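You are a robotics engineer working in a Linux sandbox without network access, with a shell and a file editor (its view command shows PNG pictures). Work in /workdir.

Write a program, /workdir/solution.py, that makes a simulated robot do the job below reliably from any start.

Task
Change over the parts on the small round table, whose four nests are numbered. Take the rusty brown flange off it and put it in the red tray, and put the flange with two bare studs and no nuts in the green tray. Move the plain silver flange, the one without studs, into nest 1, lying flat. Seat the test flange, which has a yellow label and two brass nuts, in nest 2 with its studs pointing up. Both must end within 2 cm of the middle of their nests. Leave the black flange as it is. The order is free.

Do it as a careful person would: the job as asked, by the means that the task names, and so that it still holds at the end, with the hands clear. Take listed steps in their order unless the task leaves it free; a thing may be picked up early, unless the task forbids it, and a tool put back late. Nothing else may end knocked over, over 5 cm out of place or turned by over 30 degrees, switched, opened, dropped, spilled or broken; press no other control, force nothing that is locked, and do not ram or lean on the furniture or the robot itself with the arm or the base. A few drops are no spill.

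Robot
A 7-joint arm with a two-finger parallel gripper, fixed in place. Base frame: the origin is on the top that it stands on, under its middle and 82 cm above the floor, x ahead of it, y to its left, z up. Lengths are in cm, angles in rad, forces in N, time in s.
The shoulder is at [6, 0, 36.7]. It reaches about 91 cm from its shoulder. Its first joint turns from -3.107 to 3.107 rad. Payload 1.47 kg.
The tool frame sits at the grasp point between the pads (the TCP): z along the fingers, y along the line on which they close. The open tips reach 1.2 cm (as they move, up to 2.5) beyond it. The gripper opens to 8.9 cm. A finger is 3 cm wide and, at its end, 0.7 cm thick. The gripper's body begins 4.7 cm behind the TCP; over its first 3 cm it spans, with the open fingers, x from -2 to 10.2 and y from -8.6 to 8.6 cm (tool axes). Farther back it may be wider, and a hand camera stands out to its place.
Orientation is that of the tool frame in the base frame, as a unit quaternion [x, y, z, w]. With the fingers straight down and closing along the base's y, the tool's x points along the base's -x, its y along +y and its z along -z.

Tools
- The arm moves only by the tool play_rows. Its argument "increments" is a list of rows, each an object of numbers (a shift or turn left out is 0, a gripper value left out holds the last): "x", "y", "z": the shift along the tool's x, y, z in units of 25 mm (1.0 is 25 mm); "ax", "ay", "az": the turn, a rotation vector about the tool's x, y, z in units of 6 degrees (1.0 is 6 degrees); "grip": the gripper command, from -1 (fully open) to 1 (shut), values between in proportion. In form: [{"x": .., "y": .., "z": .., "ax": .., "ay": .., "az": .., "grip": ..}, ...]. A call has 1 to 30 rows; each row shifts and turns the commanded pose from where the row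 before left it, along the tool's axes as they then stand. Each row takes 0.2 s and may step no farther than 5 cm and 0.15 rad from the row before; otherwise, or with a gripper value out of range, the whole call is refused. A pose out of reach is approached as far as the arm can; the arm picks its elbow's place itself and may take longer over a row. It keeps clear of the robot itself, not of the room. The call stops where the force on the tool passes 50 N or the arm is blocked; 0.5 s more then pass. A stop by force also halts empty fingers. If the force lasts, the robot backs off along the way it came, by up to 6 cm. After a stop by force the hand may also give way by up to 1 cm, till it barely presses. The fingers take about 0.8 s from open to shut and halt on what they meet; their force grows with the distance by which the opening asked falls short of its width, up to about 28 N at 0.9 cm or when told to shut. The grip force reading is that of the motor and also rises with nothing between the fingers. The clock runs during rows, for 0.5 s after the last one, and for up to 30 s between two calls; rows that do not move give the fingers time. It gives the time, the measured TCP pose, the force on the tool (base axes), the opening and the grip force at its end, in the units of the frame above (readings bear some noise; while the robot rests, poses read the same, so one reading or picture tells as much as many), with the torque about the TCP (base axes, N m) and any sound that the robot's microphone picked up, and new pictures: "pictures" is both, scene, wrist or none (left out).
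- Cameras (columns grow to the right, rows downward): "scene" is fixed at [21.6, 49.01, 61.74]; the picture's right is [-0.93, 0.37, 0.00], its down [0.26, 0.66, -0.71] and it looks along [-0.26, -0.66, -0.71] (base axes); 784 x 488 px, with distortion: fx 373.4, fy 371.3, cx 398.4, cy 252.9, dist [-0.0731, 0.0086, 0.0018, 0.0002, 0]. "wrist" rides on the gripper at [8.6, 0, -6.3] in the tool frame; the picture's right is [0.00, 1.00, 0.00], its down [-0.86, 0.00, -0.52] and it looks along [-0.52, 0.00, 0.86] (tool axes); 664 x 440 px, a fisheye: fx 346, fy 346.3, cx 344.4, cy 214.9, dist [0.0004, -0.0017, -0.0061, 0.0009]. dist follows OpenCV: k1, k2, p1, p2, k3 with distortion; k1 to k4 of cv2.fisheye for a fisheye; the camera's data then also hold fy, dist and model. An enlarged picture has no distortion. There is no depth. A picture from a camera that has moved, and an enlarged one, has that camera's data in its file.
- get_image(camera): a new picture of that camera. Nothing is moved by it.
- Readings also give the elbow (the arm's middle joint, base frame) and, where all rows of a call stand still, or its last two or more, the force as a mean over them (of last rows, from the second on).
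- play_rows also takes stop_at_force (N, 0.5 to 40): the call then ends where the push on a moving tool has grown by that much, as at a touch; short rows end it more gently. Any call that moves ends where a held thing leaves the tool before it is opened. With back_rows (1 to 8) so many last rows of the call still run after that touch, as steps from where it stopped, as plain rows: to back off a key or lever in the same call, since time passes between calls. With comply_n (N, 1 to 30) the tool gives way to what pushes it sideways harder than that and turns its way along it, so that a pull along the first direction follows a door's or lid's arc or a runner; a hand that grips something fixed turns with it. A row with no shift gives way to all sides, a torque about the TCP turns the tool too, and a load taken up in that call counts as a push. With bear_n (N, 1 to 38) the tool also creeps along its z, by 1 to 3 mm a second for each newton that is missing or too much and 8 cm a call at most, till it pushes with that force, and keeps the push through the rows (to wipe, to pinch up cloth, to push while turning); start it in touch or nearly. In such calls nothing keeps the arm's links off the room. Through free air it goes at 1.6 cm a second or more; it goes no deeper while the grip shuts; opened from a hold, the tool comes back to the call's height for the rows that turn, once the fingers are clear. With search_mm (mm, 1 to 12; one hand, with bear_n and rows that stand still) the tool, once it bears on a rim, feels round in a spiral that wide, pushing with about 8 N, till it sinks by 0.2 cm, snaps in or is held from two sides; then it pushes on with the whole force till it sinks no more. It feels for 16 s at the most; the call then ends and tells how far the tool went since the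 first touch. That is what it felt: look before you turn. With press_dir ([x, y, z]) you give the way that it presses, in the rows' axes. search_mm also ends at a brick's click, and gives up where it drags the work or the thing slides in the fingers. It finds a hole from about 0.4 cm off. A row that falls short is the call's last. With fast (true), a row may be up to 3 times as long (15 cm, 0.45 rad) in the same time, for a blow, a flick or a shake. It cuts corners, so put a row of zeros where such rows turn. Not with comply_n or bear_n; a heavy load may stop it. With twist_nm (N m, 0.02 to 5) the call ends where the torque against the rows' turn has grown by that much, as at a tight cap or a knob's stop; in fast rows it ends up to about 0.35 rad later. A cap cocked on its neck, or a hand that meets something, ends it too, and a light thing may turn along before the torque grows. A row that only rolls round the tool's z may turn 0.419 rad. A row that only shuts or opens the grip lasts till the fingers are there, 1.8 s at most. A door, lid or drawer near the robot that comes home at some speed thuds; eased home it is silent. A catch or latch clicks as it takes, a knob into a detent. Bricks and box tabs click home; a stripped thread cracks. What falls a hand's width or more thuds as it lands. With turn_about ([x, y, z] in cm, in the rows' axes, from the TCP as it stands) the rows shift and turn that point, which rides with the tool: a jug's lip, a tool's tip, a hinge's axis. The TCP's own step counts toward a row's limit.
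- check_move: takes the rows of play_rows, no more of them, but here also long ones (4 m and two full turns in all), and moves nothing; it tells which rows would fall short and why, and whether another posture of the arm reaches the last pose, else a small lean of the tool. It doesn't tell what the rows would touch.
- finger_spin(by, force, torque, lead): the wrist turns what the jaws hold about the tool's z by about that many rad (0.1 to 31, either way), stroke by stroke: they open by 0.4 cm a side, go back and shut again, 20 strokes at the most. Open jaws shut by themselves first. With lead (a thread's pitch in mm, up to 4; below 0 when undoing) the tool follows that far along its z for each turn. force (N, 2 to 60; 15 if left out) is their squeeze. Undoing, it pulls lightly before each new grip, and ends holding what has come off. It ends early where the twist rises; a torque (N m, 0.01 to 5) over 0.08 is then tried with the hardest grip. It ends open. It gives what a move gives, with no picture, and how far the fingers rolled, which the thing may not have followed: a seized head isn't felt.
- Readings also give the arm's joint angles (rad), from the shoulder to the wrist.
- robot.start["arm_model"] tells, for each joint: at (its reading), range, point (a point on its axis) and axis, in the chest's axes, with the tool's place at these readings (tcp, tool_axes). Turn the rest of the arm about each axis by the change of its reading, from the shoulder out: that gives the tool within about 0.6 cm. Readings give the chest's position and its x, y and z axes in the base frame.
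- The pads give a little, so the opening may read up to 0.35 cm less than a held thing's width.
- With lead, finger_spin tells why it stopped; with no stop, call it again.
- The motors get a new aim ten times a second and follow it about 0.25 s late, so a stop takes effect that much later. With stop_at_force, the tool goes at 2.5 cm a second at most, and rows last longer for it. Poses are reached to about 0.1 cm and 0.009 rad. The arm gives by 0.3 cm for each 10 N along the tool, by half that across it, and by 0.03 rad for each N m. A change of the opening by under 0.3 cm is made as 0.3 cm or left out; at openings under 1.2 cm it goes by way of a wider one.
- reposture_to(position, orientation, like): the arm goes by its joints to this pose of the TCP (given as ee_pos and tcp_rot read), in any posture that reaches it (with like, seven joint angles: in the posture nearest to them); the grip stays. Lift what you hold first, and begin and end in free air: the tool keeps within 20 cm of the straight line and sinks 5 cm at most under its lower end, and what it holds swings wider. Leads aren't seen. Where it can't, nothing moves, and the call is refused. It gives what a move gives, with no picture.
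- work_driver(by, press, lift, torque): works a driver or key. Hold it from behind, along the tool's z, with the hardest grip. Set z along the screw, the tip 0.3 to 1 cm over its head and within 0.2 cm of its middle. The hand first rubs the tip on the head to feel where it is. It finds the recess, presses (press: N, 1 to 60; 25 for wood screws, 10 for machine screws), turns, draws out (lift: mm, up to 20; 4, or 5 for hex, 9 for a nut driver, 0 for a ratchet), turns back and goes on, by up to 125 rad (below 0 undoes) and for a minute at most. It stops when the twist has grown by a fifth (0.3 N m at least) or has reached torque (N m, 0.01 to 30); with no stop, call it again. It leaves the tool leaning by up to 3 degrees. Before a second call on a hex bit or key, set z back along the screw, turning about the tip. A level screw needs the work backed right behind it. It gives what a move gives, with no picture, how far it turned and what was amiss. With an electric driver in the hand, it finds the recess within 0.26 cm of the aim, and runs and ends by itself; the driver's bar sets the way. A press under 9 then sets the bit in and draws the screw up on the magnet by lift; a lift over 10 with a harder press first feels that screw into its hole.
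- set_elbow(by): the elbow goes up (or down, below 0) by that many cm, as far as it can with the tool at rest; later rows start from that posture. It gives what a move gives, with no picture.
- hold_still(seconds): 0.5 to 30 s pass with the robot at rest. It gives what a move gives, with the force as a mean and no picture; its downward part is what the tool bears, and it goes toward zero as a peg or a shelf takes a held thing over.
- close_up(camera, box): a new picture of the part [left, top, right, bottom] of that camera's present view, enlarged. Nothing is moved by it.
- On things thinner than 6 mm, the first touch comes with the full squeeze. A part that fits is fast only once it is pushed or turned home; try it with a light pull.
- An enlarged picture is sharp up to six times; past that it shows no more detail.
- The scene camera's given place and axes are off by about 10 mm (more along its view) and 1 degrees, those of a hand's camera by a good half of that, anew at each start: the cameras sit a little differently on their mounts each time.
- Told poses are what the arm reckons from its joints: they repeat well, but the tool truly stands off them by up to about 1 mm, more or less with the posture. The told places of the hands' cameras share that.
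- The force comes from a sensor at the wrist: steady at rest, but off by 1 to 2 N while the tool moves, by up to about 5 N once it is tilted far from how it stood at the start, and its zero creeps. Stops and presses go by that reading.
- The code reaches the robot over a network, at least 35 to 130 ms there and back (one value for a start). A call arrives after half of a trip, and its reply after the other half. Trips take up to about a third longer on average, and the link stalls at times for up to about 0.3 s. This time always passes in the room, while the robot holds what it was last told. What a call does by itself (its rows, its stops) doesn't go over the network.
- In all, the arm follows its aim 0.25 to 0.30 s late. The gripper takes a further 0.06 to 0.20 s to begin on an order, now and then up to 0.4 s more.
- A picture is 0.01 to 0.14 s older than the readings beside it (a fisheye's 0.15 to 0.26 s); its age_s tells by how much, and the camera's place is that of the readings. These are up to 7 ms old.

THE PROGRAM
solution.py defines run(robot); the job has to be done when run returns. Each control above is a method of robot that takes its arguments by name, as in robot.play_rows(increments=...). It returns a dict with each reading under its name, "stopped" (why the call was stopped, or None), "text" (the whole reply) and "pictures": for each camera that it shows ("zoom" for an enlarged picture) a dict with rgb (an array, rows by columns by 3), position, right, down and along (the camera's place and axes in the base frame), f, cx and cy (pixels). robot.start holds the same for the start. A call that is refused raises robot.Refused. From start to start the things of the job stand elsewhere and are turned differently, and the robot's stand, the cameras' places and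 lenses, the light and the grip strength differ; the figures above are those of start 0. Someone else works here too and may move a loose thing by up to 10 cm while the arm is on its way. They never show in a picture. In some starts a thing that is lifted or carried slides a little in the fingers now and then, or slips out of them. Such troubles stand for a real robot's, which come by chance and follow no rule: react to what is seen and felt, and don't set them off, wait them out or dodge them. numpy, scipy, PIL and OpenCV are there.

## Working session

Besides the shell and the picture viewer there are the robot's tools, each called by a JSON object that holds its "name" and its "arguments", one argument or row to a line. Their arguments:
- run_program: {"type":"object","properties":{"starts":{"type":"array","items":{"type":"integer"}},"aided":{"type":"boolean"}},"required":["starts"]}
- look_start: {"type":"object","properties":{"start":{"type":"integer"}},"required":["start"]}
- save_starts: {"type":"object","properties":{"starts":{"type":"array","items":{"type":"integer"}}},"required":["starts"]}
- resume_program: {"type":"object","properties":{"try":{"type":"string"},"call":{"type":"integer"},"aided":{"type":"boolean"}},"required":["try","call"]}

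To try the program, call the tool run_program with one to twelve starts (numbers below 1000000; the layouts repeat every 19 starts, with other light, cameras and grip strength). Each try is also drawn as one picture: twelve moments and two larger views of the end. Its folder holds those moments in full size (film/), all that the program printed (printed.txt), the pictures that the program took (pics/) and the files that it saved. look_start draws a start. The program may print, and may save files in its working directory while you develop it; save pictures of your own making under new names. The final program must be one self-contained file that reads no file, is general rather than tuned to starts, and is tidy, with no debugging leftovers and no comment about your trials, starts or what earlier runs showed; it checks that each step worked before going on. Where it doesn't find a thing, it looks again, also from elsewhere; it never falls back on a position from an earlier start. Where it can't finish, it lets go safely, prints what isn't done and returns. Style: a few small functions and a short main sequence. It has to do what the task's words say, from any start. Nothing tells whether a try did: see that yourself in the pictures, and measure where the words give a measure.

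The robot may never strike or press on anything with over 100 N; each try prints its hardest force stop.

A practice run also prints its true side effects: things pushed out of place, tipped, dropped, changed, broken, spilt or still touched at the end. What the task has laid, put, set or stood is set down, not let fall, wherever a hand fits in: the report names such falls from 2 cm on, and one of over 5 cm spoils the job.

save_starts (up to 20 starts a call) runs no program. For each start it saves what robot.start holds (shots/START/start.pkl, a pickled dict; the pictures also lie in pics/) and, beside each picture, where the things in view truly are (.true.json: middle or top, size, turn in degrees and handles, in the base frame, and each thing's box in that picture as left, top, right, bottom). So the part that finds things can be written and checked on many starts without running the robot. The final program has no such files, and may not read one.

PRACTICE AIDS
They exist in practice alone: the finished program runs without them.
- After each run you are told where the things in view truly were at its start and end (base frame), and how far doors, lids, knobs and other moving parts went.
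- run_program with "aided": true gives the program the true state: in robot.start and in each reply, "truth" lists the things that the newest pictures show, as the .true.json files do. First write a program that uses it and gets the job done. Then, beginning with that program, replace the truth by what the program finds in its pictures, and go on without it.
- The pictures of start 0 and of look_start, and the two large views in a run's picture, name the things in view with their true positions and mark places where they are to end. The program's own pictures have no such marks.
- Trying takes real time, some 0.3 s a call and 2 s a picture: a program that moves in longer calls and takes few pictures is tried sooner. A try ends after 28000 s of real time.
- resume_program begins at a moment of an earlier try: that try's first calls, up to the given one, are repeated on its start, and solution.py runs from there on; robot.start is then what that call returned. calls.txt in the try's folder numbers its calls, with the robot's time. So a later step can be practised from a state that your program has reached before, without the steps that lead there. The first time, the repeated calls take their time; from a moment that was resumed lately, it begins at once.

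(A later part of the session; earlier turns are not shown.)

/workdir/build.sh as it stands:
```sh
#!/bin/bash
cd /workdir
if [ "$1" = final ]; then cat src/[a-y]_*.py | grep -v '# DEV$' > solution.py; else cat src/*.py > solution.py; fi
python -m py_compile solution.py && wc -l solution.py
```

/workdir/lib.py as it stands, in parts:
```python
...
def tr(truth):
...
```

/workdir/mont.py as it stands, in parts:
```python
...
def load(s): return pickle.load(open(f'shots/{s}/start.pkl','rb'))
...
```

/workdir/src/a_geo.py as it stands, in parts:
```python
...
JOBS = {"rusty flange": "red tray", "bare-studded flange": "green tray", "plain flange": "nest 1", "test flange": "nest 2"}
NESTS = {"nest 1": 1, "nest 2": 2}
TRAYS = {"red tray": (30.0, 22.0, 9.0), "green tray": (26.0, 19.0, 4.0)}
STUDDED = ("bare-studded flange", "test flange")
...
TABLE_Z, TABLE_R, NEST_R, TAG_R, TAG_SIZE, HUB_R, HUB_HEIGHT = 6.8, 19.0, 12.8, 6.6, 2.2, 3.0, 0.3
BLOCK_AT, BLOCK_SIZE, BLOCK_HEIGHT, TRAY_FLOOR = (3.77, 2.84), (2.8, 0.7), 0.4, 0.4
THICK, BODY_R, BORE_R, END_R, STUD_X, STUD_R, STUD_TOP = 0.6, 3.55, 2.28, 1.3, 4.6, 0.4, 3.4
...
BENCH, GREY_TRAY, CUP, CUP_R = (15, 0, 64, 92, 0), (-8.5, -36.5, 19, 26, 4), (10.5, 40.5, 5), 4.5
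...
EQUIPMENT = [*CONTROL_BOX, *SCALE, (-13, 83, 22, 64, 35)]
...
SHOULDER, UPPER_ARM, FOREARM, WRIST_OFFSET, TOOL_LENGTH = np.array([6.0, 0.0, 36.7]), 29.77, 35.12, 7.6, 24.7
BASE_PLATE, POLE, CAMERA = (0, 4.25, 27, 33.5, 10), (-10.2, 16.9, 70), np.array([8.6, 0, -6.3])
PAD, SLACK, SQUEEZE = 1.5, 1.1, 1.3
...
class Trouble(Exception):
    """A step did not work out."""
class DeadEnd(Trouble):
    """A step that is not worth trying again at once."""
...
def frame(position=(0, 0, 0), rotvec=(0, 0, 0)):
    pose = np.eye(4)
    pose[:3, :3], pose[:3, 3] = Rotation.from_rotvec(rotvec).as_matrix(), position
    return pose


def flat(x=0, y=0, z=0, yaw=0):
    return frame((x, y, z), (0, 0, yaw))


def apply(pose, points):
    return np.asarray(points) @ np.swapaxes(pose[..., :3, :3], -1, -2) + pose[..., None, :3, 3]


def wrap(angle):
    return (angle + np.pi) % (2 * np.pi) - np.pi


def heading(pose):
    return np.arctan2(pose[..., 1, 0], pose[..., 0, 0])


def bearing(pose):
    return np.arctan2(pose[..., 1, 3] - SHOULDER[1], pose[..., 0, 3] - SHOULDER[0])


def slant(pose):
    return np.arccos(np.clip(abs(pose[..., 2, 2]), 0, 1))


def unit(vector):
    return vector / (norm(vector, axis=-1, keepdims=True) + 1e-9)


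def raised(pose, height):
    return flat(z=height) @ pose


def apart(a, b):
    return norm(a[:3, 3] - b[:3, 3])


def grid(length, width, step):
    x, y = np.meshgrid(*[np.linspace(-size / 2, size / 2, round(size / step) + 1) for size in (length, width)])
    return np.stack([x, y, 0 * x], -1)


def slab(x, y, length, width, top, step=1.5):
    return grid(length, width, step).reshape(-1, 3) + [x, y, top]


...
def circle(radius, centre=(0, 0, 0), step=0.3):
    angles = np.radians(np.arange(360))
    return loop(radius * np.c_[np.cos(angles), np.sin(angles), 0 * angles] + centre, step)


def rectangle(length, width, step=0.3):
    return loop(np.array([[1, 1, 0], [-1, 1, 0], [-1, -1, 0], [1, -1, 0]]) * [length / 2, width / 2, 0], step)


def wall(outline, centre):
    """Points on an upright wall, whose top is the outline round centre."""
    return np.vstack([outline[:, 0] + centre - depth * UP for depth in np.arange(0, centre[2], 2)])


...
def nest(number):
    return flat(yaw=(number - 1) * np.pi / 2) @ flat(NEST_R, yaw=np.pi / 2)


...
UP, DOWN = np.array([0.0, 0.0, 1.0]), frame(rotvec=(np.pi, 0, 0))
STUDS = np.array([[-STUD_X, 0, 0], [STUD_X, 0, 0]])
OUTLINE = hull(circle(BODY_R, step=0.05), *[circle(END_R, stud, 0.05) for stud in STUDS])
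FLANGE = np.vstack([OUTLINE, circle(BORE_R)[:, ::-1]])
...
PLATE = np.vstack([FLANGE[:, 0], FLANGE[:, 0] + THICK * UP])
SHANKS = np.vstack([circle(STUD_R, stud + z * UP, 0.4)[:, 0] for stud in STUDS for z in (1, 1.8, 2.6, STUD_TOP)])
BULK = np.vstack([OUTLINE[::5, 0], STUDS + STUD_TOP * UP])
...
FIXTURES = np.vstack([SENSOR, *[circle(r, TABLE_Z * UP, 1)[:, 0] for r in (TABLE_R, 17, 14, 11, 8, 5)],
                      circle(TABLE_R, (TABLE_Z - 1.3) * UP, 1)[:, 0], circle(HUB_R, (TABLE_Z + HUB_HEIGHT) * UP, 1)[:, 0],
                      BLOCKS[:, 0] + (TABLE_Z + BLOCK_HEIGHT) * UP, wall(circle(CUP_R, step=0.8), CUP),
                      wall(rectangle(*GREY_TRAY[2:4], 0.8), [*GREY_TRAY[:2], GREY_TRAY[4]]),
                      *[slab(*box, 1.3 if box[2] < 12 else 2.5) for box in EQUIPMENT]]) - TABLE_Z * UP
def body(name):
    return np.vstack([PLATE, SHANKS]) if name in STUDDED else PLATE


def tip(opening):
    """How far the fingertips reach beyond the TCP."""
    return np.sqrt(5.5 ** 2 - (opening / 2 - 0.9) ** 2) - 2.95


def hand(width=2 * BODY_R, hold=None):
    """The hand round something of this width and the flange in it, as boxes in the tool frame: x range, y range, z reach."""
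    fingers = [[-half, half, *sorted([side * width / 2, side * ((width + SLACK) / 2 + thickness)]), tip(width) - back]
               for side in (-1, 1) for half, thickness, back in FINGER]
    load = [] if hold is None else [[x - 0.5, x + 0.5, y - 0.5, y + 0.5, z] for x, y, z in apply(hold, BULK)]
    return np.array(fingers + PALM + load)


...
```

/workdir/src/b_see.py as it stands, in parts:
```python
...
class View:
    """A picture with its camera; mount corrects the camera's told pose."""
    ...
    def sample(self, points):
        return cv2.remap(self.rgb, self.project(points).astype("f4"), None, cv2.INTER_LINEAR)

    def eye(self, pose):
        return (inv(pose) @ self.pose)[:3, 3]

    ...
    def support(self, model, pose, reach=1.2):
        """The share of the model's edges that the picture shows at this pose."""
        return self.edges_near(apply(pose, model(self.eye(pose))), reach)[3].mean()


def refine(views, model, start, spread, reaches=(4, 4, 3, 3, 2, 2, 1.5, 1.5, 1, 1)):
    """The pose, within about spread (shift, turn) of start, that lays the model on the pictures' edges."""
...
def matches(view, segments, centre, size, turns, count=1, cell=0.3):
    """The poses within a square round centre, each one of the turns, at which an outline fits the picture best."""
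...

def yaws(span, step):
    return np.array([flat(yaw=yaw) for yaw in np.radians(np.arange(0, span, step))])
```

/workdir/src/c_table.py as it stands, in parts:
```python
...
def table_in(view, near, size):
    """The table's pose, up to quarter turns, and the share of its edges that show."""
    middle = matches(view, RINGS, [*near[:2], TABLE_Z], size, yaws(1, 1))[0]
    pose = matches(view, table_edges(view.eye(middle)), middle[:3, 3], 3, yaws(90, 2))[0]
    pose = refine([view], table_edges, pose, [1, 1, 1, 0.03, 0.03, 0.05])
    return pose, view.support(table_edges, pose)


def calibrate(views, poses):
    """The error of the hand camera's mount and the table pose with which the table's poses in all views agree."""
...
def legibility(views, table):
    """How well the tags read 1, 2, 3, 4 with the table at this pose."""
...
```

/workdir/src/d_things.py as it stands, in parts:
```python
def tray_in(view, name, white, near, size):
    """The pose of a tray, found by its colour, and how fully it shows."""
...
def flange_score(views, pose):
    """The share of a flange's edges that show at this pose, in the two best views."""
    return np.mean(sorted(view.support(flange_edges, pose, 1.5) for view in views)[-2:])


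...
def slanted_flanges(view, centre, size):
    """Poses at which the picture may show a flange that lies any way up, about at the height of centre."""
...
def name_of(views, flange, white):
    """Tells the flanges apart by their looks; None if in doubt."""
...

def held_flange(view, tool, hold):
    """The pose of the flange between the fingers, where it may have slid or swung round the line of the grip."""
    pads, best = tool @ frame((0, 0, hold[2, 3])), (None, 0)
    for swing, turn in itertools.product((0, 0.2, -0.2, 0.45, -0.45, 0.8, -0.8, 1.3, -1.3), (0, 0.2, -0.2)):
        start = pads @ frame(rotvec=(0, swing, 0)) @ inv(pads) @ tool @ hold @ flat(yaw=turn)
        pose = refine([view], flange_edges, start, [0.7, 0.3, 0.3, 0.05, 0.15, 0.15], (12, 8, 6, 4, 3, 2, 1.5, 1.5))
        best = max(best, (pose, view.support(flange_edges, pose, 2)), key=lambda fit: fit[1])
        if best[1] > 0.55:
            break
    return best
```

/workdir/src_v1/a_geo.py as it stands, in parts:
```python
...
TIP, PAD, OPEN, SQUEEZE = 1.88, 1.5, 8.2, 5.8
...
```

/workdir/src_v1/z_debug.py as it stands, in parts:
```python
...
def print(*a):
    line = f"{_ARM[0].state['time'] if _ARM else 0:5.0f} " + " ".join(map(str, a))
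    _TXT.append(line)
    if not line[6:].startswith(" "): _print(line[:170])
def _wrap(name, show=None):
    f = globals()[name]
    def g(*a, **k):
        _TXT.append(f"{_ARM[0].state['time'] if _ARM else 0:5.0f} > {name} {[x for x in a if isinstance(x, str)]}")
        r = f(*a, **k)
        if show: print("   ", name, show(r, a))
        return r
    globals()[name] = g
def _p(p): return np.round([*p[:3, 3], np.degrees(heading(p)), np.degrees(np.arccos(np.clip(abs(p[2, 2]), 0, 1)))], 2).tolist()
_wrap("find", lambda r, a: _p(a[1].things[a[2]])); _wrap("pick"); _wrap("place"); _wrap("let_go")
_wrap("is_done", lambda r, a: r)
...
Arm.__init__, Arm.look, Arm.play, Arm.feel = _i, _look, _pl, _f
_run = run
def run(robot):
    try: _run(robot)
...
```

View /workdir/v/a.png

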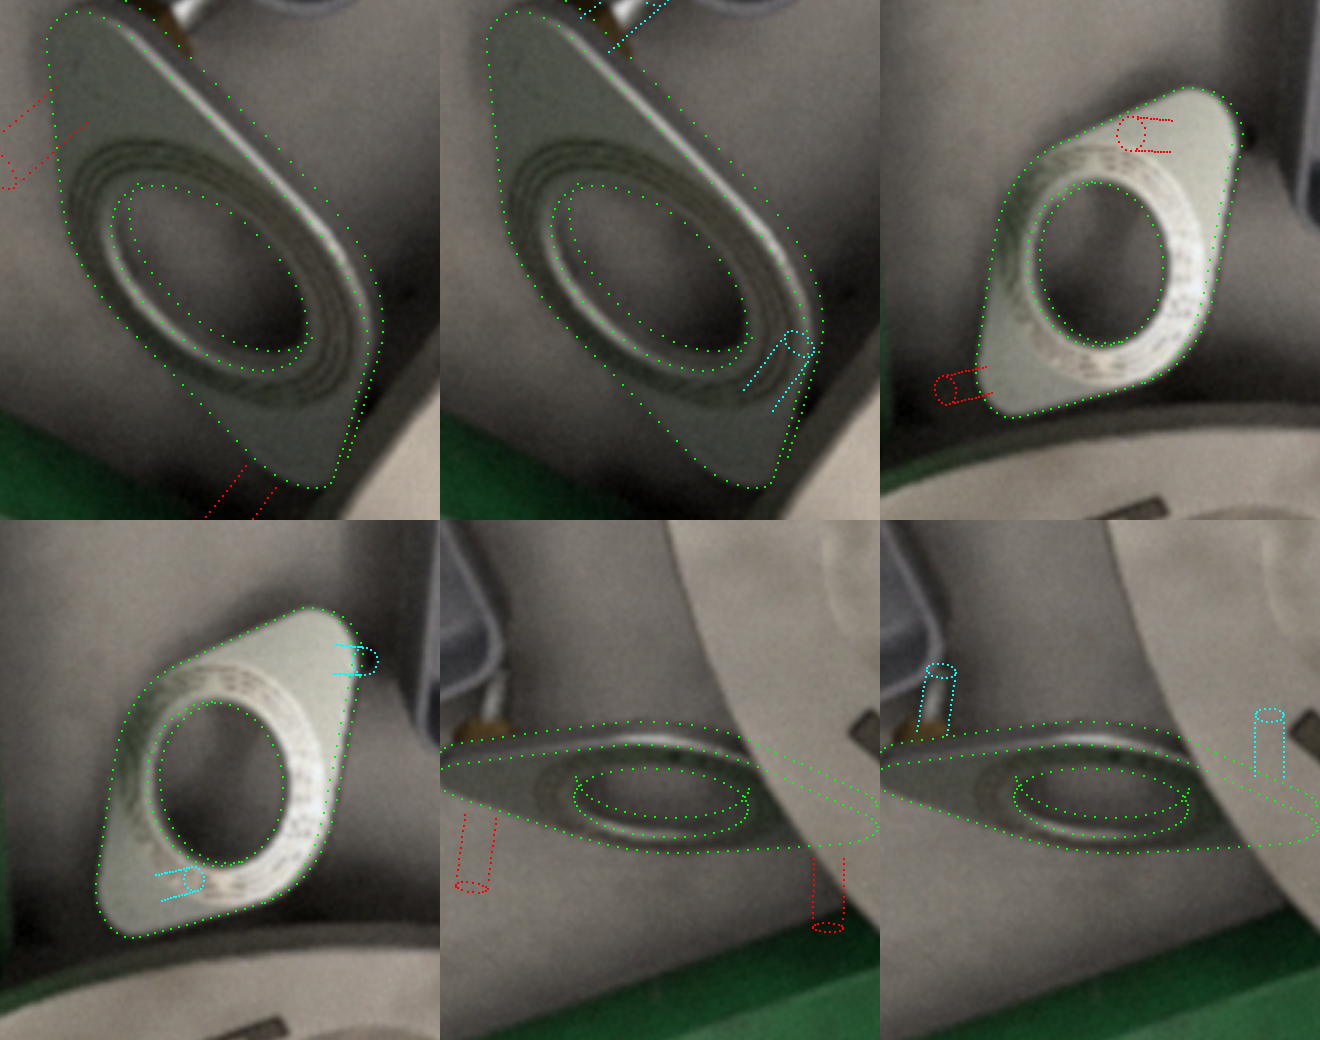

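```bash
cd /workdir && cat > src/e_scene.py <<'E'


class Scene:
    """What is known so far: the table's pose and colour, the poses of trays and flanges by name, and the mishaps."""

    def __init__(self):
        self.table, self.white, self.things, self.fallen, self.failed_grasps = None, None, {}, set(), []

    def floor_at(self, point):
        """The height of the surface under this point."""
        boxes = [(flat(), BASE_PLATE), *[(self.table, box) for box in EQUIPMENT], (self.table, (*GREY_TRAY[:4], TRAY_FLOOR)),
                 *[(self.things[name], (0, 0, *TRAYS[name][:2], TRAY_FLOOR)) for name in TRAYS if name in self.things]]
        floors = [box[4] for base, box in boxes if (2 * abs(apply(inv(base), [point])[0, :2] - box[:2]) < box[2:4]).all()]
        floors += [0, TABLE_Z * (norm(point[:2] - self.table[:2, 3]) < TABLE_R)]
        return max(floor for floor in floors if floor < max(point[2], 0) + 0.6)

    def obstacles(self, above=-1, without=None):
        """Points on all that the hand must keep clear of."""
        parts = [slab(*BASE_PLATE), wall(rectangle(*BASE_PLATE[2:4], 1.5), [*BASE_PLATE[:2], 7.5])[:80],
                 circle(3, POLE, 1)[:, 0], circle(7, SHOULDER, 1.5)[:, 0]]
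        if self.table is not None:
            parts.append(apply(self.table, FIXTURES))
        for name, pose in self.things.items():
            if name in TRAYS:
                length, width, height = TRAYS[name]
                parts.append(apply(pose, wall(rectangle(length - 0.5, width - 0.5, 1), height * UP)))
            elif name != without:
                parts.append(apply(pose, body(name)[::2]))
        points = np.vstack(parts)
        return points[points[:, 2] > above]

    def note_flanges(self, views, near, size):
        """Notes the flanges that lie about level within a square round near, and gives their names."""
        starts = [raised(top, -THICK) for view in views for floor in (0, TABLE_Z)
                  for top in matches(view, FLANGE, [*near[:2], floor + 0.2 + THICK], size, yaws(180, 5), 6)
                  if abs(self.floor_at(top[:3, 3]) - floor) < 1 and view.support(flange_edges, raised(top, -THICK), 3) > 0.4]
        found = {}
        for pose in sorted((flange_near(views, start) for start in starts), key=lambda pose: -flange_score(views, pose)):
            if flange_score(views, pose) > 0.48 and slant(pose) < 0.2 and all(apart(pose, new) > 2 for new in found.values()):
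                found.setdefault(name_of(views, pose, self.white), pose)
        found.pop(None, None)
        self.things = {name: pose for name, pose in self.things.items()
                       if name in TRAYS or all(apart(pose, new) > 0.6 for new in found.values())} | found
        return list(found)

    def note_fallen(self, name, views, near, size):
        """Notes a flange that may lie any way up and on anything, as the one that is none of the others."""
        others = [pose for other, pose in self.things.items() if other not in (name, *TRAYS)]
        poses = [refine(views, flange_edges, start, [2, 2, 2, 0.2, 0.2, 0.2], (12, 8, 6, 4, 3, 2, 1.5, 1.5))
                 for view in views for z in (2, 5, 8, 11) for start in slanted_flanges(view, [*near[:2], z], size)
                 if flange_score([view], start) > 0.35]
        poses = [pose for pose in poses if flange_score(views, pose) > 0.4 and apply(pose, PLATE)[:, 2].min() > -0.7
                 and all(apart(pose, other) > 2 or abs(pose[:3, 2] @ other[:3, 2]) < 0.98 and flange_score(views, pose) > 0.55
                         for other in others)]
        if not poses:
            return False
        pose = max(poses, key=lambda pose: flange_score(views, pose))
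        self.things[name] = max(pose, pose @ flat(z=THICK) @ DOWN, key=lambda way_up: likelihood(views, name, way_up))
        return True

    def note(self, name, views, near, size):
        """Notes where the named thing shows in these views, and tells how well it does, from 0 to 1."""
        if name in TRAYS:
            pose, score = tray_in(views[0], name, self.white, near, size)
            if score > 0.08:
                self.things[name] = pose
            return score * (score > 0.08)
        return float(name in self.note_flanges(views, near, size) or name in self.fallen and self.note_fallen(name, views, near, size))
E
python - <<'E'
p='/workdir/src/d_things.py';s=open(p).read()
s=s.replace('''def held_flange(''','''def likelihood(views, name, flange):
    """How likely a flange lies this way up: studs show where they face the camera, and do not go into the bench."""
    if name not in STUDDED:
        return flange[2, 2]
    shown = [view.support(stud_edges, flange, 2) - 0.22 for view in views if view.eye(flange)[2] > 0]
    return max(shown, default=0) - (apply(flange, SHANKS)[:, 2].min() < -1)


def held_flange(''')
open(p,'w').write(s)
E
cat > src/f_plan.py <<'E'


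# ---------------------------------------------------------------- planning

def reachable(poses):
    back = SHOULDER - poses[..., :3, 3] + TOOL_LENGTH * poses[..., :3, 2]
    axial = (back * poses[..., :3, 2]).sum(-1)
    span = np.hypot(axial, np.sqrt((back ** 2).sum(-1) - axial ** 2) - WRIST_OFFSET)
    return (span < UPPER_ARM + FOREARM - 0.6) & (span > 14) & (abs(wrap(heading(poses) - bearing(poses))) < 2.4)


def clearance(poses, points, boxes):
    """For each pose, about how far the boxes stay from the points; a gap below counts threefold."""
    places = poses[:, :2, 3]
    points = points[((points[:, :2] > places.min(0) - 22) & (points[:, :2] < places.max(0) + 22)).all(1)]
    x, y, z = np.moveaxis(apply(inv(poses).astype("f4"), points.astype("f4")), -1, 0)
    return np.min([np.maximum.reduce([x0 - x, x - x1, y0 - y, y - y1, 3 * (z - z1)]).min(-1, initial=9)
                   for x0, x1, y0, y1, z1 in boxes.astype("f4")], 0)


def lowest(poses, boxes):
    return apply(poses, np.vstack([boxes[:, [x, y, 4]] for x in (0, 1) for y in (2, 3)]))[..., 2].min(-1)


def strain(poses):
    """A cost for each tool pose: low with the hand pointing down and the wrist straight, infinite out of reach."""
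    cost = 3 * slant(poses) + 0.1 * wrap(heading(poses) - bearing(poses)) ** 2
    return np.where(reachable(poses) & (poses[:, 2, 2] < -0.55), cost, np.inf)


def crowding(pose, points, boxes):
    gap = clearance(pose[None], points, boxes)[0]
    return 10 * max(0.6 - gap, 0) ** 2 + 15 * (gap < 0.05) if gap > -0.8 else np.inf


def cheapest(costs, extra, limit=np.inf):
    """The index and the total of the least sum of a cost and extra(index, what it may add), which is slow."""
    best = None
    for i in np.argsort(costs):
        if costs[i] >= limit:
            break
        total = costs[i] + extra(i, limit - costs[i])
        if total < limit:
            best, limit = i, total - 0.05
    return best, np.inf if best is None else limit


def viewpoint(scene, target, distance, side):
    """A tool pose that has the target in the middle of the hand camera's picture, or None."""
    poses = np.array([flat(*target, bearing(frame(target))) @ frame(rotvec=(0, -tilt, 0)) @ flat(yaw=side) @ DOWN
                      @ frame(distance * np.array([0.42, 0, -0.91]) - CAMERA) for tilt in np.radians([0, -10, -20, *range(5, 80, 5)])])
    free = reachable(poses) & (clearance(poses, scene.obstacles(), hand()) > 2) & (norm((poses[:, :3, 3] - SHOULDER)[:, :2], axis=1) > 17)
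    return poses[free.argmax()] if free.any() else None


def pinches(name):
    """Pairs of points on the flange that the pads can close on, each with a cost."""
    for turn in np.radians([0, -9, 9, -18, 18, -26, 26]):
        yield apply(flat(z=THICK / 2, yaw=turn), [[0, -BODY_R, 0], [0, BODY_R, 0]]), 0.5 * abs(turn)
    for turn in yaws(360, 22.5):
        x, y, _ = apply(inv(turn), OUTLINE[:, 0]).T
        rim, bore = x[abs(y) < PAD].max(), np.sqrt(BORE_R ** 2 - PAD ** 2)
        yield apply(turn, [[bore, 0, THICK / 2], [rim, 0, THICK / 2]]), 3
        yield apply(turn, [[rim - 0.5, 0, 0], [rim - 0.5, 0, THICK]]), 3
    for stud, turn in itertools.product(STUDS[:2 * (name in STUDDED)], yaws(180, 30)):
        yield apply(turn, [[0, -STUD_R, 2.9], [0, STUD_R, 2.9]]) + stud, 4


def grasps(flange, pinch, floor):
    """Tool poses that close on the pinch, reaching as far past it as the floor allows, with a cost for each."""
    ends = apply(flange, pinch)
    y, width = unit(ends[1] - ends[0]), norm(ends[1] - ends[0])
    x = unit(np.cross(UP, y) + [1e-6, 0, 0])
    middle = frame(ends.mean(0))
    middle[:3, :3] = np.transpose([x, y, np.cross(x, y)])
    poses = middle @ APPROACHES @ flat(z=-tip(width))
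    poses, aside = np.vstack([poses, poses]), np.tile(norm(APPROACHES[:, :3, 3], axis=1), 2)
    room = lowest(poses, hand(width)) - floor - np.repeat([0.05, BLOCK_HEIGHT + 0.08], len(APPROACHES))
    depth = np.minimum(room / np.maximum(-poses[:, 2, 2], 0.1), 1.3)
    poses[:, :3, 3] += depth[:, None] * poses[:, :3, 2]
    cost = strain(poses) + 0.3 * aside ** 2 + 30 * np.maximum(0.15 - depth, 0) ** 2 + 0.2 * (1.3 - depth)
    return [(pose, width, c) for pose, c in zip(poses[depth > -0.1], cost[depth > -0.1]) if c < np.inf]


def spots(scene, name):
    """Level poses for the flange: at its goal or, dearer, on the open bench, from where it can be taken afresh.
    With each come its cost and the cost of each cm that it would fall there."""
    def open_places(base, box, floor, step):
        places = apply(base, slab(*box[:4], 0, step)) * [1, 1, 0] + floor * UP
        room = KDTree(scene.obstacles(floor + 0.1, name)[:, :2]).query(places[:, :2])[0]
        return [(frame(place) @ turn, 0.1 * max(10 - gap, 0) ** 2) for place, gap in zip(places, room) if gap > 6.6 for turn in TURNS]

    goal, here = JOBS[name], scene.things[name]
    if goal in NESTS:
        seat = scene.table @ nest(NESTS[goal])
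        taken = KDTree(scene.obstacles(TABLE_Z + BLOCK_HEIGHT + 0.05, name)).query(apply(seat, PLATE))[0].min() < 0.45
        options = [(seat @ flat(z=z, yaw=yaw), 2 * z, 8) for z in (0, 0.55) for yaw in (0, np.pi) if not taken]
    else:
        box = (0, 0, TRAYS[goal][0] - 14, TRAYS[goal][1] - 14)
        options = [(pose, cost, 1) for pose, cost in open_places(scene.things[goal], box, TRAY_FLOOR, 2)]
    if not options:
        raise DeadEnd(f"there is no room in {goal}")
    options += [(pose, 8 + 2 * cost + 0.04 * apart(pose, here) + 0.3 * max(abs(norm((pose[:3, 3] - SHOULDER)[:2]) - 46) - 20, 0), 1)
                for pose, cost in open_places(scene.table, BENCH, 0, 4) if scene.floor_at(pose[:3, 3]) == 0]
    return [np.array(column) for column in zip(*options)]


def placing(scene, name, width, hold, options, limit=np.inf):
    """The best pose in which to let go of the flange, and its cost. It leans where the hand can't lay it flat."""
    (places, costs, care), boxes, axis = options, hand(width), unit(np.cross(UP, inv(hold)[:3, 2]))
    poses, totals, points = [], [], scene.obstacles(without=name)
    for lean in (0, 0.35, 0.7, 1.05, 2.4)[:1 + 4 * (abs(hold[2, 2]) < 0.99 or hold[2, 2] > 0)]:
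        turn = frame(rotvec=lean * axis)
        rest = raised(turn, -min(apply(turn, BULK)[:, 2].min(), lowest(turn @ inv(hold), boxes)))
        poses.append(places @ rest)
        totals.append(costs + care * rest[2, 3] + lean ** 3 + strain(poses[-1] @ inv(hold)))
    poses = np.vstack(poses)

    def crowded(i, _):
        return crowding(poses[i] @ inv(hold), points[points[:, 2] > places[i % len(places), 2, 3] + 0.1], boxes)

    best, cost = cheapest(np.concatenate(totals), crowded, limit)
    return None if best is None else poses[best], cost


def picking(scene, name):
    """The tool pose and width of the grasp that best suits both the flange's place and its goal."""
    flange, options = scene.things[name], spots(scene, name)
    floor = scene.floor_at(flange[:3, 3])
    points, own = scene.obstacles(floor + 0.1, name), apply(flange, body(name))
    poses, widths, costs = map(np.array, zip(*[(pose, width, cost + more) for pinch, more in pinches(name)
                                               for pose, width, cost in grasps(flange, pinch, floor)], (flange, 1, np.inf)))
    for failed in scene.failed_grasps:
        costs += 4 * (abs(poses - failed)[:, :3] < [0.2, 0.2, 0.2, 0.8]).all((1, 2))

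    def rest(i, limit):
        boxes = hand(widths[i])
        cost = crowding(poses[i], points, boxes) if clearance(poses[i][None], own, boxes)[0] > -0.15 else np.inf
        return cost + placing(scene, name, widths[i], inv(poses[i]) @ flange, options, limit - cost)[1] if cost < limit else np.inf

    best, total = cheapest(costs, rest)
    print(f"   grasp cost {total:.1f}", None if best is None else (round(widths[best], 1), round(costs[best], 1), np.round([*poses[best][:3, 3], np.degrees(wrap(heading(poses[best]) - bearing(poses[best]))), *np.degrees(np.arcsin(poses[best][2, :2]))], 1)))  # DEV
    if best is None:
        raise DeadEnd(f"the hand can't get at the {name}")
    return poses[best], widths[best]


def way_out(tool, points, boxes):
    """The tool pose just above this one from which hand and flange can go straight up, clear of overhangs."""
    shifts = np.array([flat(*shift) for shift in slab(0, 0, 16, 16, 0.8, 1)])
    gap = np.min([clearance(raised(shifts @ tool, height), points, boxes) for height in (0, 3, 6)], 0)
    cost = norm(shifts[:, :2, 3], axis=1) + 8 * np.maximum(0.8 - gap, 0) + 99 * ~reachable(shifts @ tool)
    return shifts[cost.argmin()] @ tool


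def line(start, goal, step):
    turn = Rotation.from_matrix(start[:3, :3].T @ goal[:3, :3]).as_rotvec()
    count = int(max(apart(start, goal) / step, norm(turn) / 0.13)) + 1
    return [frame((goal - start)[:3, 3] * part) @ start @ frame(rotvec=turn * part) for part in np.linspace(0, 1, count + 1)[1:]]


def arc(start, goal):
    """A way round the robot."""
    def polar(pose):
        local = inv(flat(*SHOULDER, bearing(pose))) @ pose @ DOWN
        return np.r_[bearing(pose), local[:3, 3], Rotation.from_matrix(local[:3, :3]).as_rotvec()]

    a, b = polar(start), polar(goal)
    swing = abs(b[0] - a[0])
    count = int(max((swing * max(a[1], b[1]) + norm((b - a)[1:4])) / 4.5, (swing + norm((b - a)[4:])) / 0.14)) + 1
    return [flat(*SHOULDER, q[0]) @ frame(q[1:4], q[4:]) @ DOWN for q in np.linspace(a, b, count + 1)[1:]]


def route(start, goal, points, boxes):
    """A way up, across and down, as low as the hand and the flange in it can safely go."""
    options = []
    for height in np.arange(10.2, 46, 1.5):
        ends = [raised(pose, max(height - lowest(pose, boxes), 0)) for pose in (start, goal)]
        across = np.array([ends[0], *arc(*ends)])
        gap = clearance(raised(across, -2), points, boxes)
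        options.append((np.maximum(1.5 - gap, 0).sum() + 0.01 * height, line(start, ends[0], 4) + [*across[1:]] + line(ends[1], goal, 4)))
        if gap.min() > 1.5:
            break
    return min(options, key=lambda option: option[0])[1]
E
python - <<'E'
p='/workdir/src/b_see.py';s=open(p).read()
a=s.index('\n\ndef yaws(');y=s[a:];s=s[:a];open(p,'w').write(s)
p='/workdir/src/a_geo.py';s=open(p).read()
s=s.replace('\n\ndef apply(',y+'\n\ndef apply(')
s=s.replace('''STUDS = np.array(''','''TURNS = yaws(360, 30)
APPROACHES = np.array([flip @ frame(rotvec=(0, tilt, 0)) @ flat(aside) for flip in yaws(360, 180)
                       for tilt in np.radians([0, 8, -8, 16, -16, 23, -23, 30, -30, 38, -38, 46, -46])
                       for aside in (0, 0.5, -0.5, 1, -1, 1.35, -1.35)])
STUDS = np.array(''',1)
open(p,'w').write(s)
E
cat > t10.py <<'E'
from lib import *
import sys
allt=pickle.load(open('allt.pkl','rb'))
for s in map(int,sys.argv[1:]):
    T=tr(list(allt[s].values()));S=Scene();S.table=T['table'];S.things={k:v for k,v in T.items() if k!='table' and not k.startswith('tilt')}
    S.things.setdefault('red tray',flat(4,-38,0,1.5));print(s);t=time.time()
    for n in JOBS:
        try:
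          for _ in range(2):
            t=time.time();g,w=picking(S,n);hold=inv(g)@S.things[n];B=hand(w,hold);wo=way_out(g,S.obstacles(S.things[n][2,3]+1.6,n),B);p,c=placing(S,n,w,hold,spots(S,n))
            r=np.array(route(raised(wo,1),raised(p@inv(hold),4),S.obstacles(without=n),B))
            print('      ',n,'out',(wo-g)[:2,3],'to',p[:3,3],round(c,1),'top',r[:,2,3].max().round(1),'reach',reachable(r).all(),[viewpoint(S,S.things[n][:3,3],24,a) is not None for a in (0,1.1,-1.1)],round(time.time()-t,1),'s')
            S.things[n]=p
            if c<8:break
        except Trouble as e: print('     ',e)
E
python t10.py 0 7 13 15 16
```

```text
0
   grasp cost 0.3 (np.float64(7.1), np.float64(0.4), array([30.9, -2.6,  9.1, 60. ,  0. ,  0. ]))
       rusty flange out [0. 0.] to [  6.  -34.2   0.4] -0.0 top 13.7 reach True [True, True, True] 0.2 s
   grasp cost 0.4 (np.float64(7.1), np.float64(0.3), array([ 44.7, -11.2,   9.1, -47.9,   0. ,   0. ]))
       bare-studded flange out [0. 0.] to [20.66 27.4   0.4 ] 0.1 top 15.2 reach True [True, True, True] 0.1 s
   grasp cost 0.3 (np.float64(7.1), np.float64(0.2), array([ 41.5,  10.3,   8.7, -16.2,   0. ,   0. ]))
       plain flange out [0. 0.] to [28.7 -2.5  6.8] 0.2 top 12.7 reach True [True, True, True] 0.1 s
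   grasp cost 0.6 (np.float64(7.1), np.float64(0.3), array([ -6.1,  31.6,   1.9, -30. ,   0. ,   0. ]))
       test flange out [0. 0.] to [ 41.5 -15.3   6.8] 0.3 top 13.6 reach True [True, True, True] 0.2 s
7
   grasp cost 0.3 (np.float64(7.1), np.float64(0.4), array([ 31.3,  13.2,   8.7, -68.6,   0. ,   0. ]))
       rusty flange out [0. 0.] to [  6.41 -32.93   0.4 ] -0.0 top 13.6 reach True [True, True, True] 0.2 s
   grasp cost 1.0 (np.float64(7.1), np.float64(0.6), array([ 44.5,   8.4,   8.7, -83.3,   0. ,   0. ]))
       bare-studded flange out [-1.  0.] to [ 3.54 53.8   0.55] 0.2 top 13.6 reach True [True, True, True] 0.3 s
   grasp cost 0.2 (np.float64(7.1), np.float64(0.3), array([ 41.5,  30.3,   8.7, -40.5,   0. ,   0. ]))
       plain flange out [0. 0.] to [28.7 17.5  6.8] 0.0 top 12.7 reach True [True, True, True] 0.2 s
   grasp cost 2.3 (np.float64(7.1), np.float64(0.9), array([  5.3,  25.3,   2.1, -10.7,  -8. ,   0. ]))
       test flange out [0. 3.] to [41.5   4.7   7.35] 1.5 top 15.4 reach True [True, True, True] 0.5 s
13
   grasp cost 0.1 (np.float64(7.1), np.float64(0.2), array([68. , 27.4,  8.7, 21.2,  0. ,  0. ]))
       rusty flange out [0. 0.] to [30.58 20.41  0.4 ] -0.0 top 13.6 reach True [True, True, True] 0.3 s
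   grasp cost 2.2 (np.float64(7.1), np.float64(0.9), array([67.8, 13.8,  8.9, 53.4,  8. ,  0. ]))
       bare-studded flange out [0. 0.] to [64.39 44.93  0.4 ] 1.4 top 12.4 reach True [True, True, True] 0.6 s
   grasp cost 7.4 (np.float64(7.1), np.float64(4.3), array([ 81.9,  28.4,   9.2, -39.5,  38. ,   0. ]))
       plain flange out [0. 0.] to [68.   27.4   7.35] 3.1 top 14.5 reach True [True, True, True] 0.2 s
   grasp cost inf None
      the hand can't get at the test flange
15
   grasp cost 0.2 (np.float64(7.1), np.float64(0.2), array([ 47.5, -28.7,   8.7,  34.7,   0. ,   0. ]))
       rusty flange out [0. 0.] to [33.87  0.13  0.4 ] -0.0 top 13.6 reach True [True, True, True] 0.2 s
   grasp cost 1.2 (np.float64(7.1), np.float64(0.8), array([ 34.7, -41.5,   8.9, -34.7,   8. ,   0. ]))
       bare-studded flange out [0. 0.] to [65.82 -8.16  0.4 ] 0.4 top 12.4 reach True [True, True, True] 0.2 s
   grasp cost 0.2 (np.float64(7.1), np.float64(0.3), array([ 60.3, -41.5,   8.7, -52.6,   0. ,   0. ]))
       plain flange out [0. 0.] to [ 47.5 -28.7   6.8] -0.0 top 12.7 reach True [True, True, True] 0.1 s
   grasp cost 6.4 (np.float64(0.8), np.float64(5.2), array([85.2, -2.6,  4. ,  1.9, 23. ,  0. ]))
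       test flange out [0. 0.] to [ 34.7 -41.5   6.8] 1.2 top 14.8 reach True [True, True, True] 0.4 s
16
   grasp cost 0.8 (np.float64(7.1), np.float64(0.5), array([ 67. , -30.2,   8.7,  26.3,   0. ,   0. ]))
       rusty flange out [0. 0.] to [36.   -4.9   0.55] 0.2 top 13.6 reach True [True, True, True] 0.4 s
   grasp cost 5.9 (np.float64(7.1), np.float64(2.9), array([ 54.8, -41.2,   9.2, -31.8,  38. ,   0. ]))
       bare-studded flange out [0. 0.] to [ 86.42 -18.28   0.4 ] 3.0 top 14.5 reach True [True, True, True] 3.6 s
   grasp cost 5.5 (np.float64(7.1), np.float64(3.0), array([ 77.9, -37.7,   9.2, -37.3,  38. ,   0. ]))
       plain flange out [0. 0.] to [ 67.5 -28.7   6.8] 2.6 top 14.5 reach True [True, True, True] 0.2 s
   grasp cost 3.1 (np.float64(7.1), np.float64(2.0), array([84.1,  5.2,  2.4, -3.8, 23. ,  0. ]))
       test flange out [0. 0.] to [ 54.7 -41.5   6.8] 1.2 top 14.3 reach True [True, True, True] 0.3 s
```

```bash
cd /workdir && sed -i 's/ + 0.2 \* (1.3 - depth)/ + 0.6 * (1.3 - depth)/' src/f_plan.py && cat > src/g_arm.py <<'E'


# ---------------------------------------------------------------- moving

class Arm:
    """The robot. width is that of the present grasp, hold the pose of the gripped flange in the tool frame, or None."""

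    def __init__(self, robot):
        self.robot, self.state, self.mount, self.width, self.hold = robot, robot.start, np.eye(4), 2 * BODY_R, None

    @property
    def pose(self):
        return frame(self.state["ee_pos"], Rotation.from_quat(self.state["tcp_rot"]).as_rotvec())

    def gripping(self):
        return -0.45 < self.state["opening"] - self.width < 0.7

    def play(self, poses, **options):
        rows = []
        for a, b in itertools.pairwise([self.pose, *poses, *[poses[-1]] * 3]):
            step = inv(a) @ b
            turn = Rotation.from_matrix(step[:3, :3]).as_rotvec(degrees=True) / 6
            rows.append(dict(zip(("x", "y", "z", "ax", "ay", "az"), map(float, [*step[:3, 3] / 2.5, *turn]))))
        for first in range(0, len(rows), 30):
            self.state = self.robot.play_rows(increments=rows[first:first + 30], **options)
            if self.hold is not None and ("left the tool" in (self.state["stopped"] or "") or not self.gripping()):
                self.hold = None
                raise Trouble("the flange slipped out")
            if self.state["stopped"] or "out of reach" in self.state["text"]:
                break

    def follow(self, poses):
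        self.play(poses)
        if self.state["stopped"] or apart(self.pose, poses[-1]) > 0.7:
            raise Trouble(self.state["stopped"] or "the arm fell short")

    def feel(self, goal, step=2.0, force=4):
        """Goes straight towards goal till it touches something, and tells how far short it stopped."""
        self.play(line(self.pose, goal, step), stop_at_force=force)
        return apart(self.pose, goal)

    def grip(self, opening):
        if abs(opening - self.state["opening"]) > 0.25:
            self.state = self.robot.play_rows(increments=[{"grip": float(np.clip(1 - opening / 4.45, -1, 1))}])

    def release(self):
        self.hold = None
        self.grip(self.width + SLACK)
        self.feel(self.pose @ flat(z=-5), force=10)

    def unwind(self):
        """Goes up and into the posture in which the whole arm stands in one upright plane."""
        self.play(line(self.pose, raised(self.pose, max(36 - self.pose[2, 3], 0)), 3))
        turn = float(bearing(self.pose))
        goal = flat(*SHOULDER[:2], 40, turn) @ flat(40) @ DOWN
        self.state = self.robot.reposture_to(position=goal[:3, 3].tolist(), like=[turn, -0.27, 0, 2.11, 0, 1.3, 0],
                                             orientation=Rotation.from_matrix(goal[:3, :3]).as_quat().tolist())

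    def look(self):
        return View(self.robot.get_image(camera="wrist")["pictures"]["wrist"], self.mount)
E
cat > src/h_job.py <<'E'


# ---------------------------------------------------------------- the job

def travel(arm, scene, goal, without=None):
    arm.follow(route(arm.pose, goal, scene.obstacles(without=without), hand(arm.width, arm.hold)))


def look_at(arm, scene, target, distance, sides=(0,)):
    """Pictures of the target from above, turned to these sides, as far as the hand can go there."""
    views = []
    for pose in (viewpoint(scene, target, distance, side) for side in sides):
        if pose is not None:
            travel(arm, scene, pose)
            if arm.hold is None:
                arm.width = 2 * BODY_R
                arm.grip(arm.width + SLACK)
            views.append(arm.look())
    return views


def sweep(near):
    """Places that between them show all the bench within reach, the nearest first."""
    places = [(flat(*SHOULDER[:2], 0, turn) @ flat(radius))[:3, 3] for radius in (38, 68) for turn in np.radians(range(-90, 91, 45))]
    return sorted(places, key=lambda place: norm(place - near))


def find_table(arm, scene):
    """Finds the table, calibrates the hand camera on it, reads its numbers and notes what else shows."""
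    glimpses = [table_in(View(picture), (30, 0), 170) for picture in arm.robot.start["pictures"].values()]
    guess = max(glimpses, key=lambda fit: fit[1])[0][:3, 3]
    for place in [guess, *sweep(guess)]:
        views = look_at(arm, scene, place, 38)
        table, score = table_in(views[0], place, 70) if views else (None, 0)
        if score < 0.35:
            continue
        views += look_at(arm, scene, table[:3, 3], 27, (-1.3, 1.3))
        poses, scores = zip(*[table_in(view, table[:3, 3], 10) for view in views])
        if len(views) == 3 and min(scores) > 0.35:
            break
    else:
        raise DeadEnd("the round table is nowhere to be seen")
    arm.mount, table = calibrate(views, poses)
    views = [View(view.picture, arm.mount) for view in views]
    scene.table = max(table @ yaws(360, 90), key=lambda pose: legibility(views, pose))
    scene.white = np.median(views[0].sample(apply(table, grid(26, 26, 0.5))), (0, 1))
    for view, name in itertools.product(views[::-1], (*TRAYS, "test flange")):
        scene.note(name, [view], table[:3, 3], 110)


def find(arm, scene, name):
    """Looks for a tray or flange where it was last seen, then all round, and gives the close views that show it."""
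    close, sides = (42, [0]) if name in TRAYS else (24, [-1.1, 1.1])
    last = scene.things.get(name, scene.table)[:3, 3]
    looks = [(last, close, sides), (last, close + 6, [2.1, 0, -2.1][:2 * len(sides) - 1])] * (name in scene.things)
    for target, distance, turns in looks + [(place, 45, [0]) for place in sweep(last)]:
        for _ in range(3):
            views = look_at(arm, scene, target, distance, turns)
            score = scene.note(name, views, target, 1.5 * distance) if views else 0
            if not score:
                break
            seen = scene.things[name][:3, 3]
            if score > 0.4 and distance <= close + 6 and norm(seen - target) < close / 4:
                return views
            target, distance, turns = (seen, close, sides) if distance > close + 6 else (seen, distance, turns)
    raise DeadEnd(f"the {name} is nowhere to be seen")


def inspect_goal(arm, scene, goal):
    if goal in TRAYS:
        find(arm, scene, goal)
    else:
        middle = (scene.table @ nest(NESTS[goal]))[:3, 3]
        scene.note_flanges(look_at(arm, scene, middle, 26), middle, 30)


def pick(arm, scene, name):
    """Takes the flange, after a last look at it from just above, and lifts it clear."""
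    flange, (grasp, arm.width) = scene.things[name], picking(scene, name)
    scene.failed_grasps.append(grasp)
    arm.grip(arm.width + SLACK)
    travel(arm, scene, grasp @ flat(z=-7))
    blocked, view = arm.feel(grasp @ flat(z=-1.3)) > 0.3, arm.look()
    if abs(view.eye(flange)[2]) > 5:
        seen = flange_near([view], flange)
        if flange_score([view], seen) < 0.3 or apart(seen, flange) > 0.6 or abs(seen[:3, 0] @ flange[:3, 1]) > 0.08:
            raise Trouble(f"the {name} is no longer where it was")
    if blocked or arm.feel(grasp, 0.25) > 0.25:
        raise Trouble("the hand touched something on its way down")
    arm.grip(arm.width - SQUEEZE)
    if not arm.gripping():
        raise Trouble(f"the fingers missed the {name}")
    scene.failed_grasps.pop()
    arm.hold = inv(arm.pose) @ flange


def lift(arm, scene, name):
    """Takes the held flange off what it lay on, and out from under any overhang."""
    clear = way_out(arm.pose, scene.obstacles(scene.things[name][2, 3] + 1.6, name), hand(arm.width, arm.hold))
    for pose in (raised(arm.pose, 0.8), raised(clear, 0.5)):
        arm.feel(pose, force=15)


def check_hold(arm):
    """Measures how the flange sits in the fingers now, unless it is seen edge-on, and gives the picture."""
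    view = arm.look()
    flange, score = held_flange(view, arm.pose, arm.hold)
    if score > 0.4 and abs(view.eye(flange)[2]) > 3:
        arm.hold = inv(arm.pose) @ flange
    return view


def lower(arm, scene, name):
    """Carries the held flange to just above its place, looking at it on the way; None where that is blocked."""
    def target():
        check_hold(arm)
        spot = placing(scene, name, arm.width, arm.hold, spots(scene, name))[0]
        if spot is None:
            raise Trouble(f"there is no way to set the {name} down")
        return spot

    travel(arm, scene, raised(target() @ inv(arm.hold), TRAYS[JOBS[name]][2] + 2 if JOBS[name] in TRAYS else 4), name)
    spot = target()
    down = spot @ inv(arm.hold)
    if apart(arm.pose, down) > arm.pose[2, 3] - down[2, 3] + 0.3:
        travel(arm, scene, raised(down, arm.pose[2, 3] - down[2, 3]), name)
    return spot if arm.feel(raised(down, 1.2)) < 0.5 else None


def place(arm, scene, name):
    """Sets the held flange down by feel, after a last look at how it stands to the table."""
    for _ in range(3):
        spot = lower(arm, scene, name)
        if spot is not None:
            break
        inspect_goal(arm, scene, JOBS[name])
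    else:
        raise Trouble(f"something is in the way at {JOBS[name]}")
    view = check_hold(arm)
    if spot[2, 3] > TABLE_Z - 0.1:
        spot = refine([view], table_edges, scene.table, [0.1, 0.1, 1e-3, 1e-4, 1e-4, 0.01]) @ inv(scene.table) @ spot
    arm.feel(raised(spot @ inv(arm.hold), 1), 0.5)
    arm.feel(raised(arm.pose, -2), 0.12, 3)
    if slant(spot) < 0.1:
        scene.fallen.discard(name)
    scene.things[name] = spot
    arm.release()


def is_done(arm, scene, name):
    """Looks whether the flange lies in its tray, or flat between the blocks of its nest."""
    goal, views = JOBS[name], find(arm, scene, name)
    if goal in TRAYS:
        find(arm, scene, goal)
        x, y, z = (inv(scene.things[goal]) @ scene.things[name])[:3, 3]
        return bool(abs(x) < TRAYS[goal][0] / 2 - 3 and abs(y) < TRAYS[goal][1] / 2 - 3 and z < 1.5)
    table = refine(views, table_edges, scene.table, [0.1, 0.1, 1e-3, 1e-4, 1e-4, 0.01])
    seat = inv(table @ nest(NESTS[goal])) @ scene.things[name]
    print("   seat", np.round([*seat[:3, 3], np.degrees(np.arcsin(seat[1, 0])), np.degrees(np.arccos(seat[2, 2]))], 2))  # DEV
    return bool(norm(seat[:2, 3]) < 0.6 and abs(seat[1, 0]) < 0.13 and seat[2, 3] < 0.25 and seat[2, 2] > np.cos(0.045))


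def transfer(arm, scene, name):
    """Moves one flange to its goal, or to a better place to take it from; if that fails, puts it back."""
    inspect_goal(arm, scene, JOBS[name])
    find(arm, scene, name)
    pick(arm, scene, name)
    origin = arm.pose
    try:
        lift(arm, scene, name)
        place(arm, scene, name)
    except Trouble:
        scene.fallen.add(name)
        if arm.hold is not None:
            with contextlib.suppress(Trouble):
                travel(arm, scene, raised(origin, 2), name)
        scene.things[name] = flat(*arm.pose[:2, 3], scene.floor_at(arm.pose[:3, 3]))
        raise
    return is_done(arm, scene, name)


def let_go(arm):
    """Sets down whatever is still held, opens the hand and takes it up out of the way."""
    if arm.hold is not None:
        with contextlib.suppress(Trouble):
            arm.feel(raised(arm.pose, -arm.pose[2, 3]), 0.5, 3)
    arm.release()
    arm.unwind()


def attempt(tries, step, arm, *arguments):
    """Runs a step till it works, letting go after any trouble, and tells whether it did."""
    for _ in range(tries):
        try:
            if step(arm, *arguments) is not False:
                return True
        except (Trouble, arm.robot.Refused) as trouble:
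            print(f"Trouble: {trouble}")
            let_go(arm)
            if isinstance(trouble, DeadEnd):
                break
    return False


def run(robot):
    arm, scene, undone = Arm(robot), Scene(), list(JOBS)
    arm.unwind()
    for _ in range(2 * attempt(2, find_table, arm, scene)):
        for name in undone:
            attempt(8, transfer, arm, scene, name)
        undone = [name for name in JOBS if name in scene.fallen or not attempt(1, is_done, arm, scene, name)]
        if not undone:
            break
    arm.unwind()
    print("\n".join(f"Not done: the {name} has not been set down in {JOBS[name]}." for name in undone) or "All four flanges are in place.")
E
python - <<'E'
p='/workdir/src/z_debug.py';s=open(p).read()
s=s.replace('_wrap("pick");','_wrap("pick"); _wrap("lift");')
s=s.replace('''_run = run
''','''
# dev experiments, switched by /workdir/src/zz_opts.py
_OPT = dict(drop=0, kinds=None, seed=0)
_rng = np.random.default_rng(0)
_travel0, _pinches0 = travel, pinches
def travel(arm, scene, goal, without=None):
    if arm.hold is not None and without and _OPT["drop"] and _DROPS.get(without, 0) < _OPT["drop"] and without in _OPT.get("who", JOBS) and apart(arm.pose, goal) > 12:
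        _DROPS[without] = _DROPS.get(without, 0) + 1
        r = route(arm.pose, goal, scene.obstacles(without=without), hand(arm.width, arm.hold))
        rng = np.random.default_rng(int(abs(arm.pose[:3, 3]).sum() * 1e4) + _OPT["seed"])
        R = np.array(r); c = (R @ arm.hold)[:, :3, 3]
        pts = scene.obstacles(without=without)
        rough = np.array([np.ptp([scene.floor_at(p + d) for d in ([0,0,0],[4,0,0],[-4,0,0],[0,4,0],[0,-4,0])]) > 1 or
                          ((norm(pts[:, :2] - p[:2], axis=1) < 4) & (pts[:, 2] > scene.floor_at(p) + 1.5)).any() for p in c])
        k = rng.choice(np.flatnonzero(rough)) if rough.any() else rng.integers(len(r))
        arm.follow(r[:k + 1] + [flat(*rng.uniform(-1.5, 1.5, 2)) @ r[k]])
        arm.grip(arm.width + SLACK); arm.hold = None
        print("test drop of", without, "at", arm.pose[:3, 3].round(1))
        raise Trouble("test drop")
    _travel0(arm, scene, goal, without)
_DROPS = {}
def pinches(name):
    for pinch, cost in _pinches0(name):
        w = norm(pinch[0] - pinch[1]); kind = "width" if w > 7 else "face" if w < .7 else "stud" if w < .9 else "end" if w > 4 else "wall"
        yield pinch, cost - 5 * (kind == (_OPT["kinds"] or {}).get(name))
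_run = run
''')
open(p,'w').write(s)
E
cat > src/zz_opts.py <<'E'
_OPT.update(kinds={"rusty flange": "wall", "bare-studded flange": "stud", "plain flange": "end", "test flange": "stud"})
E
./build.sh
```

```text
1042 solution.py
```

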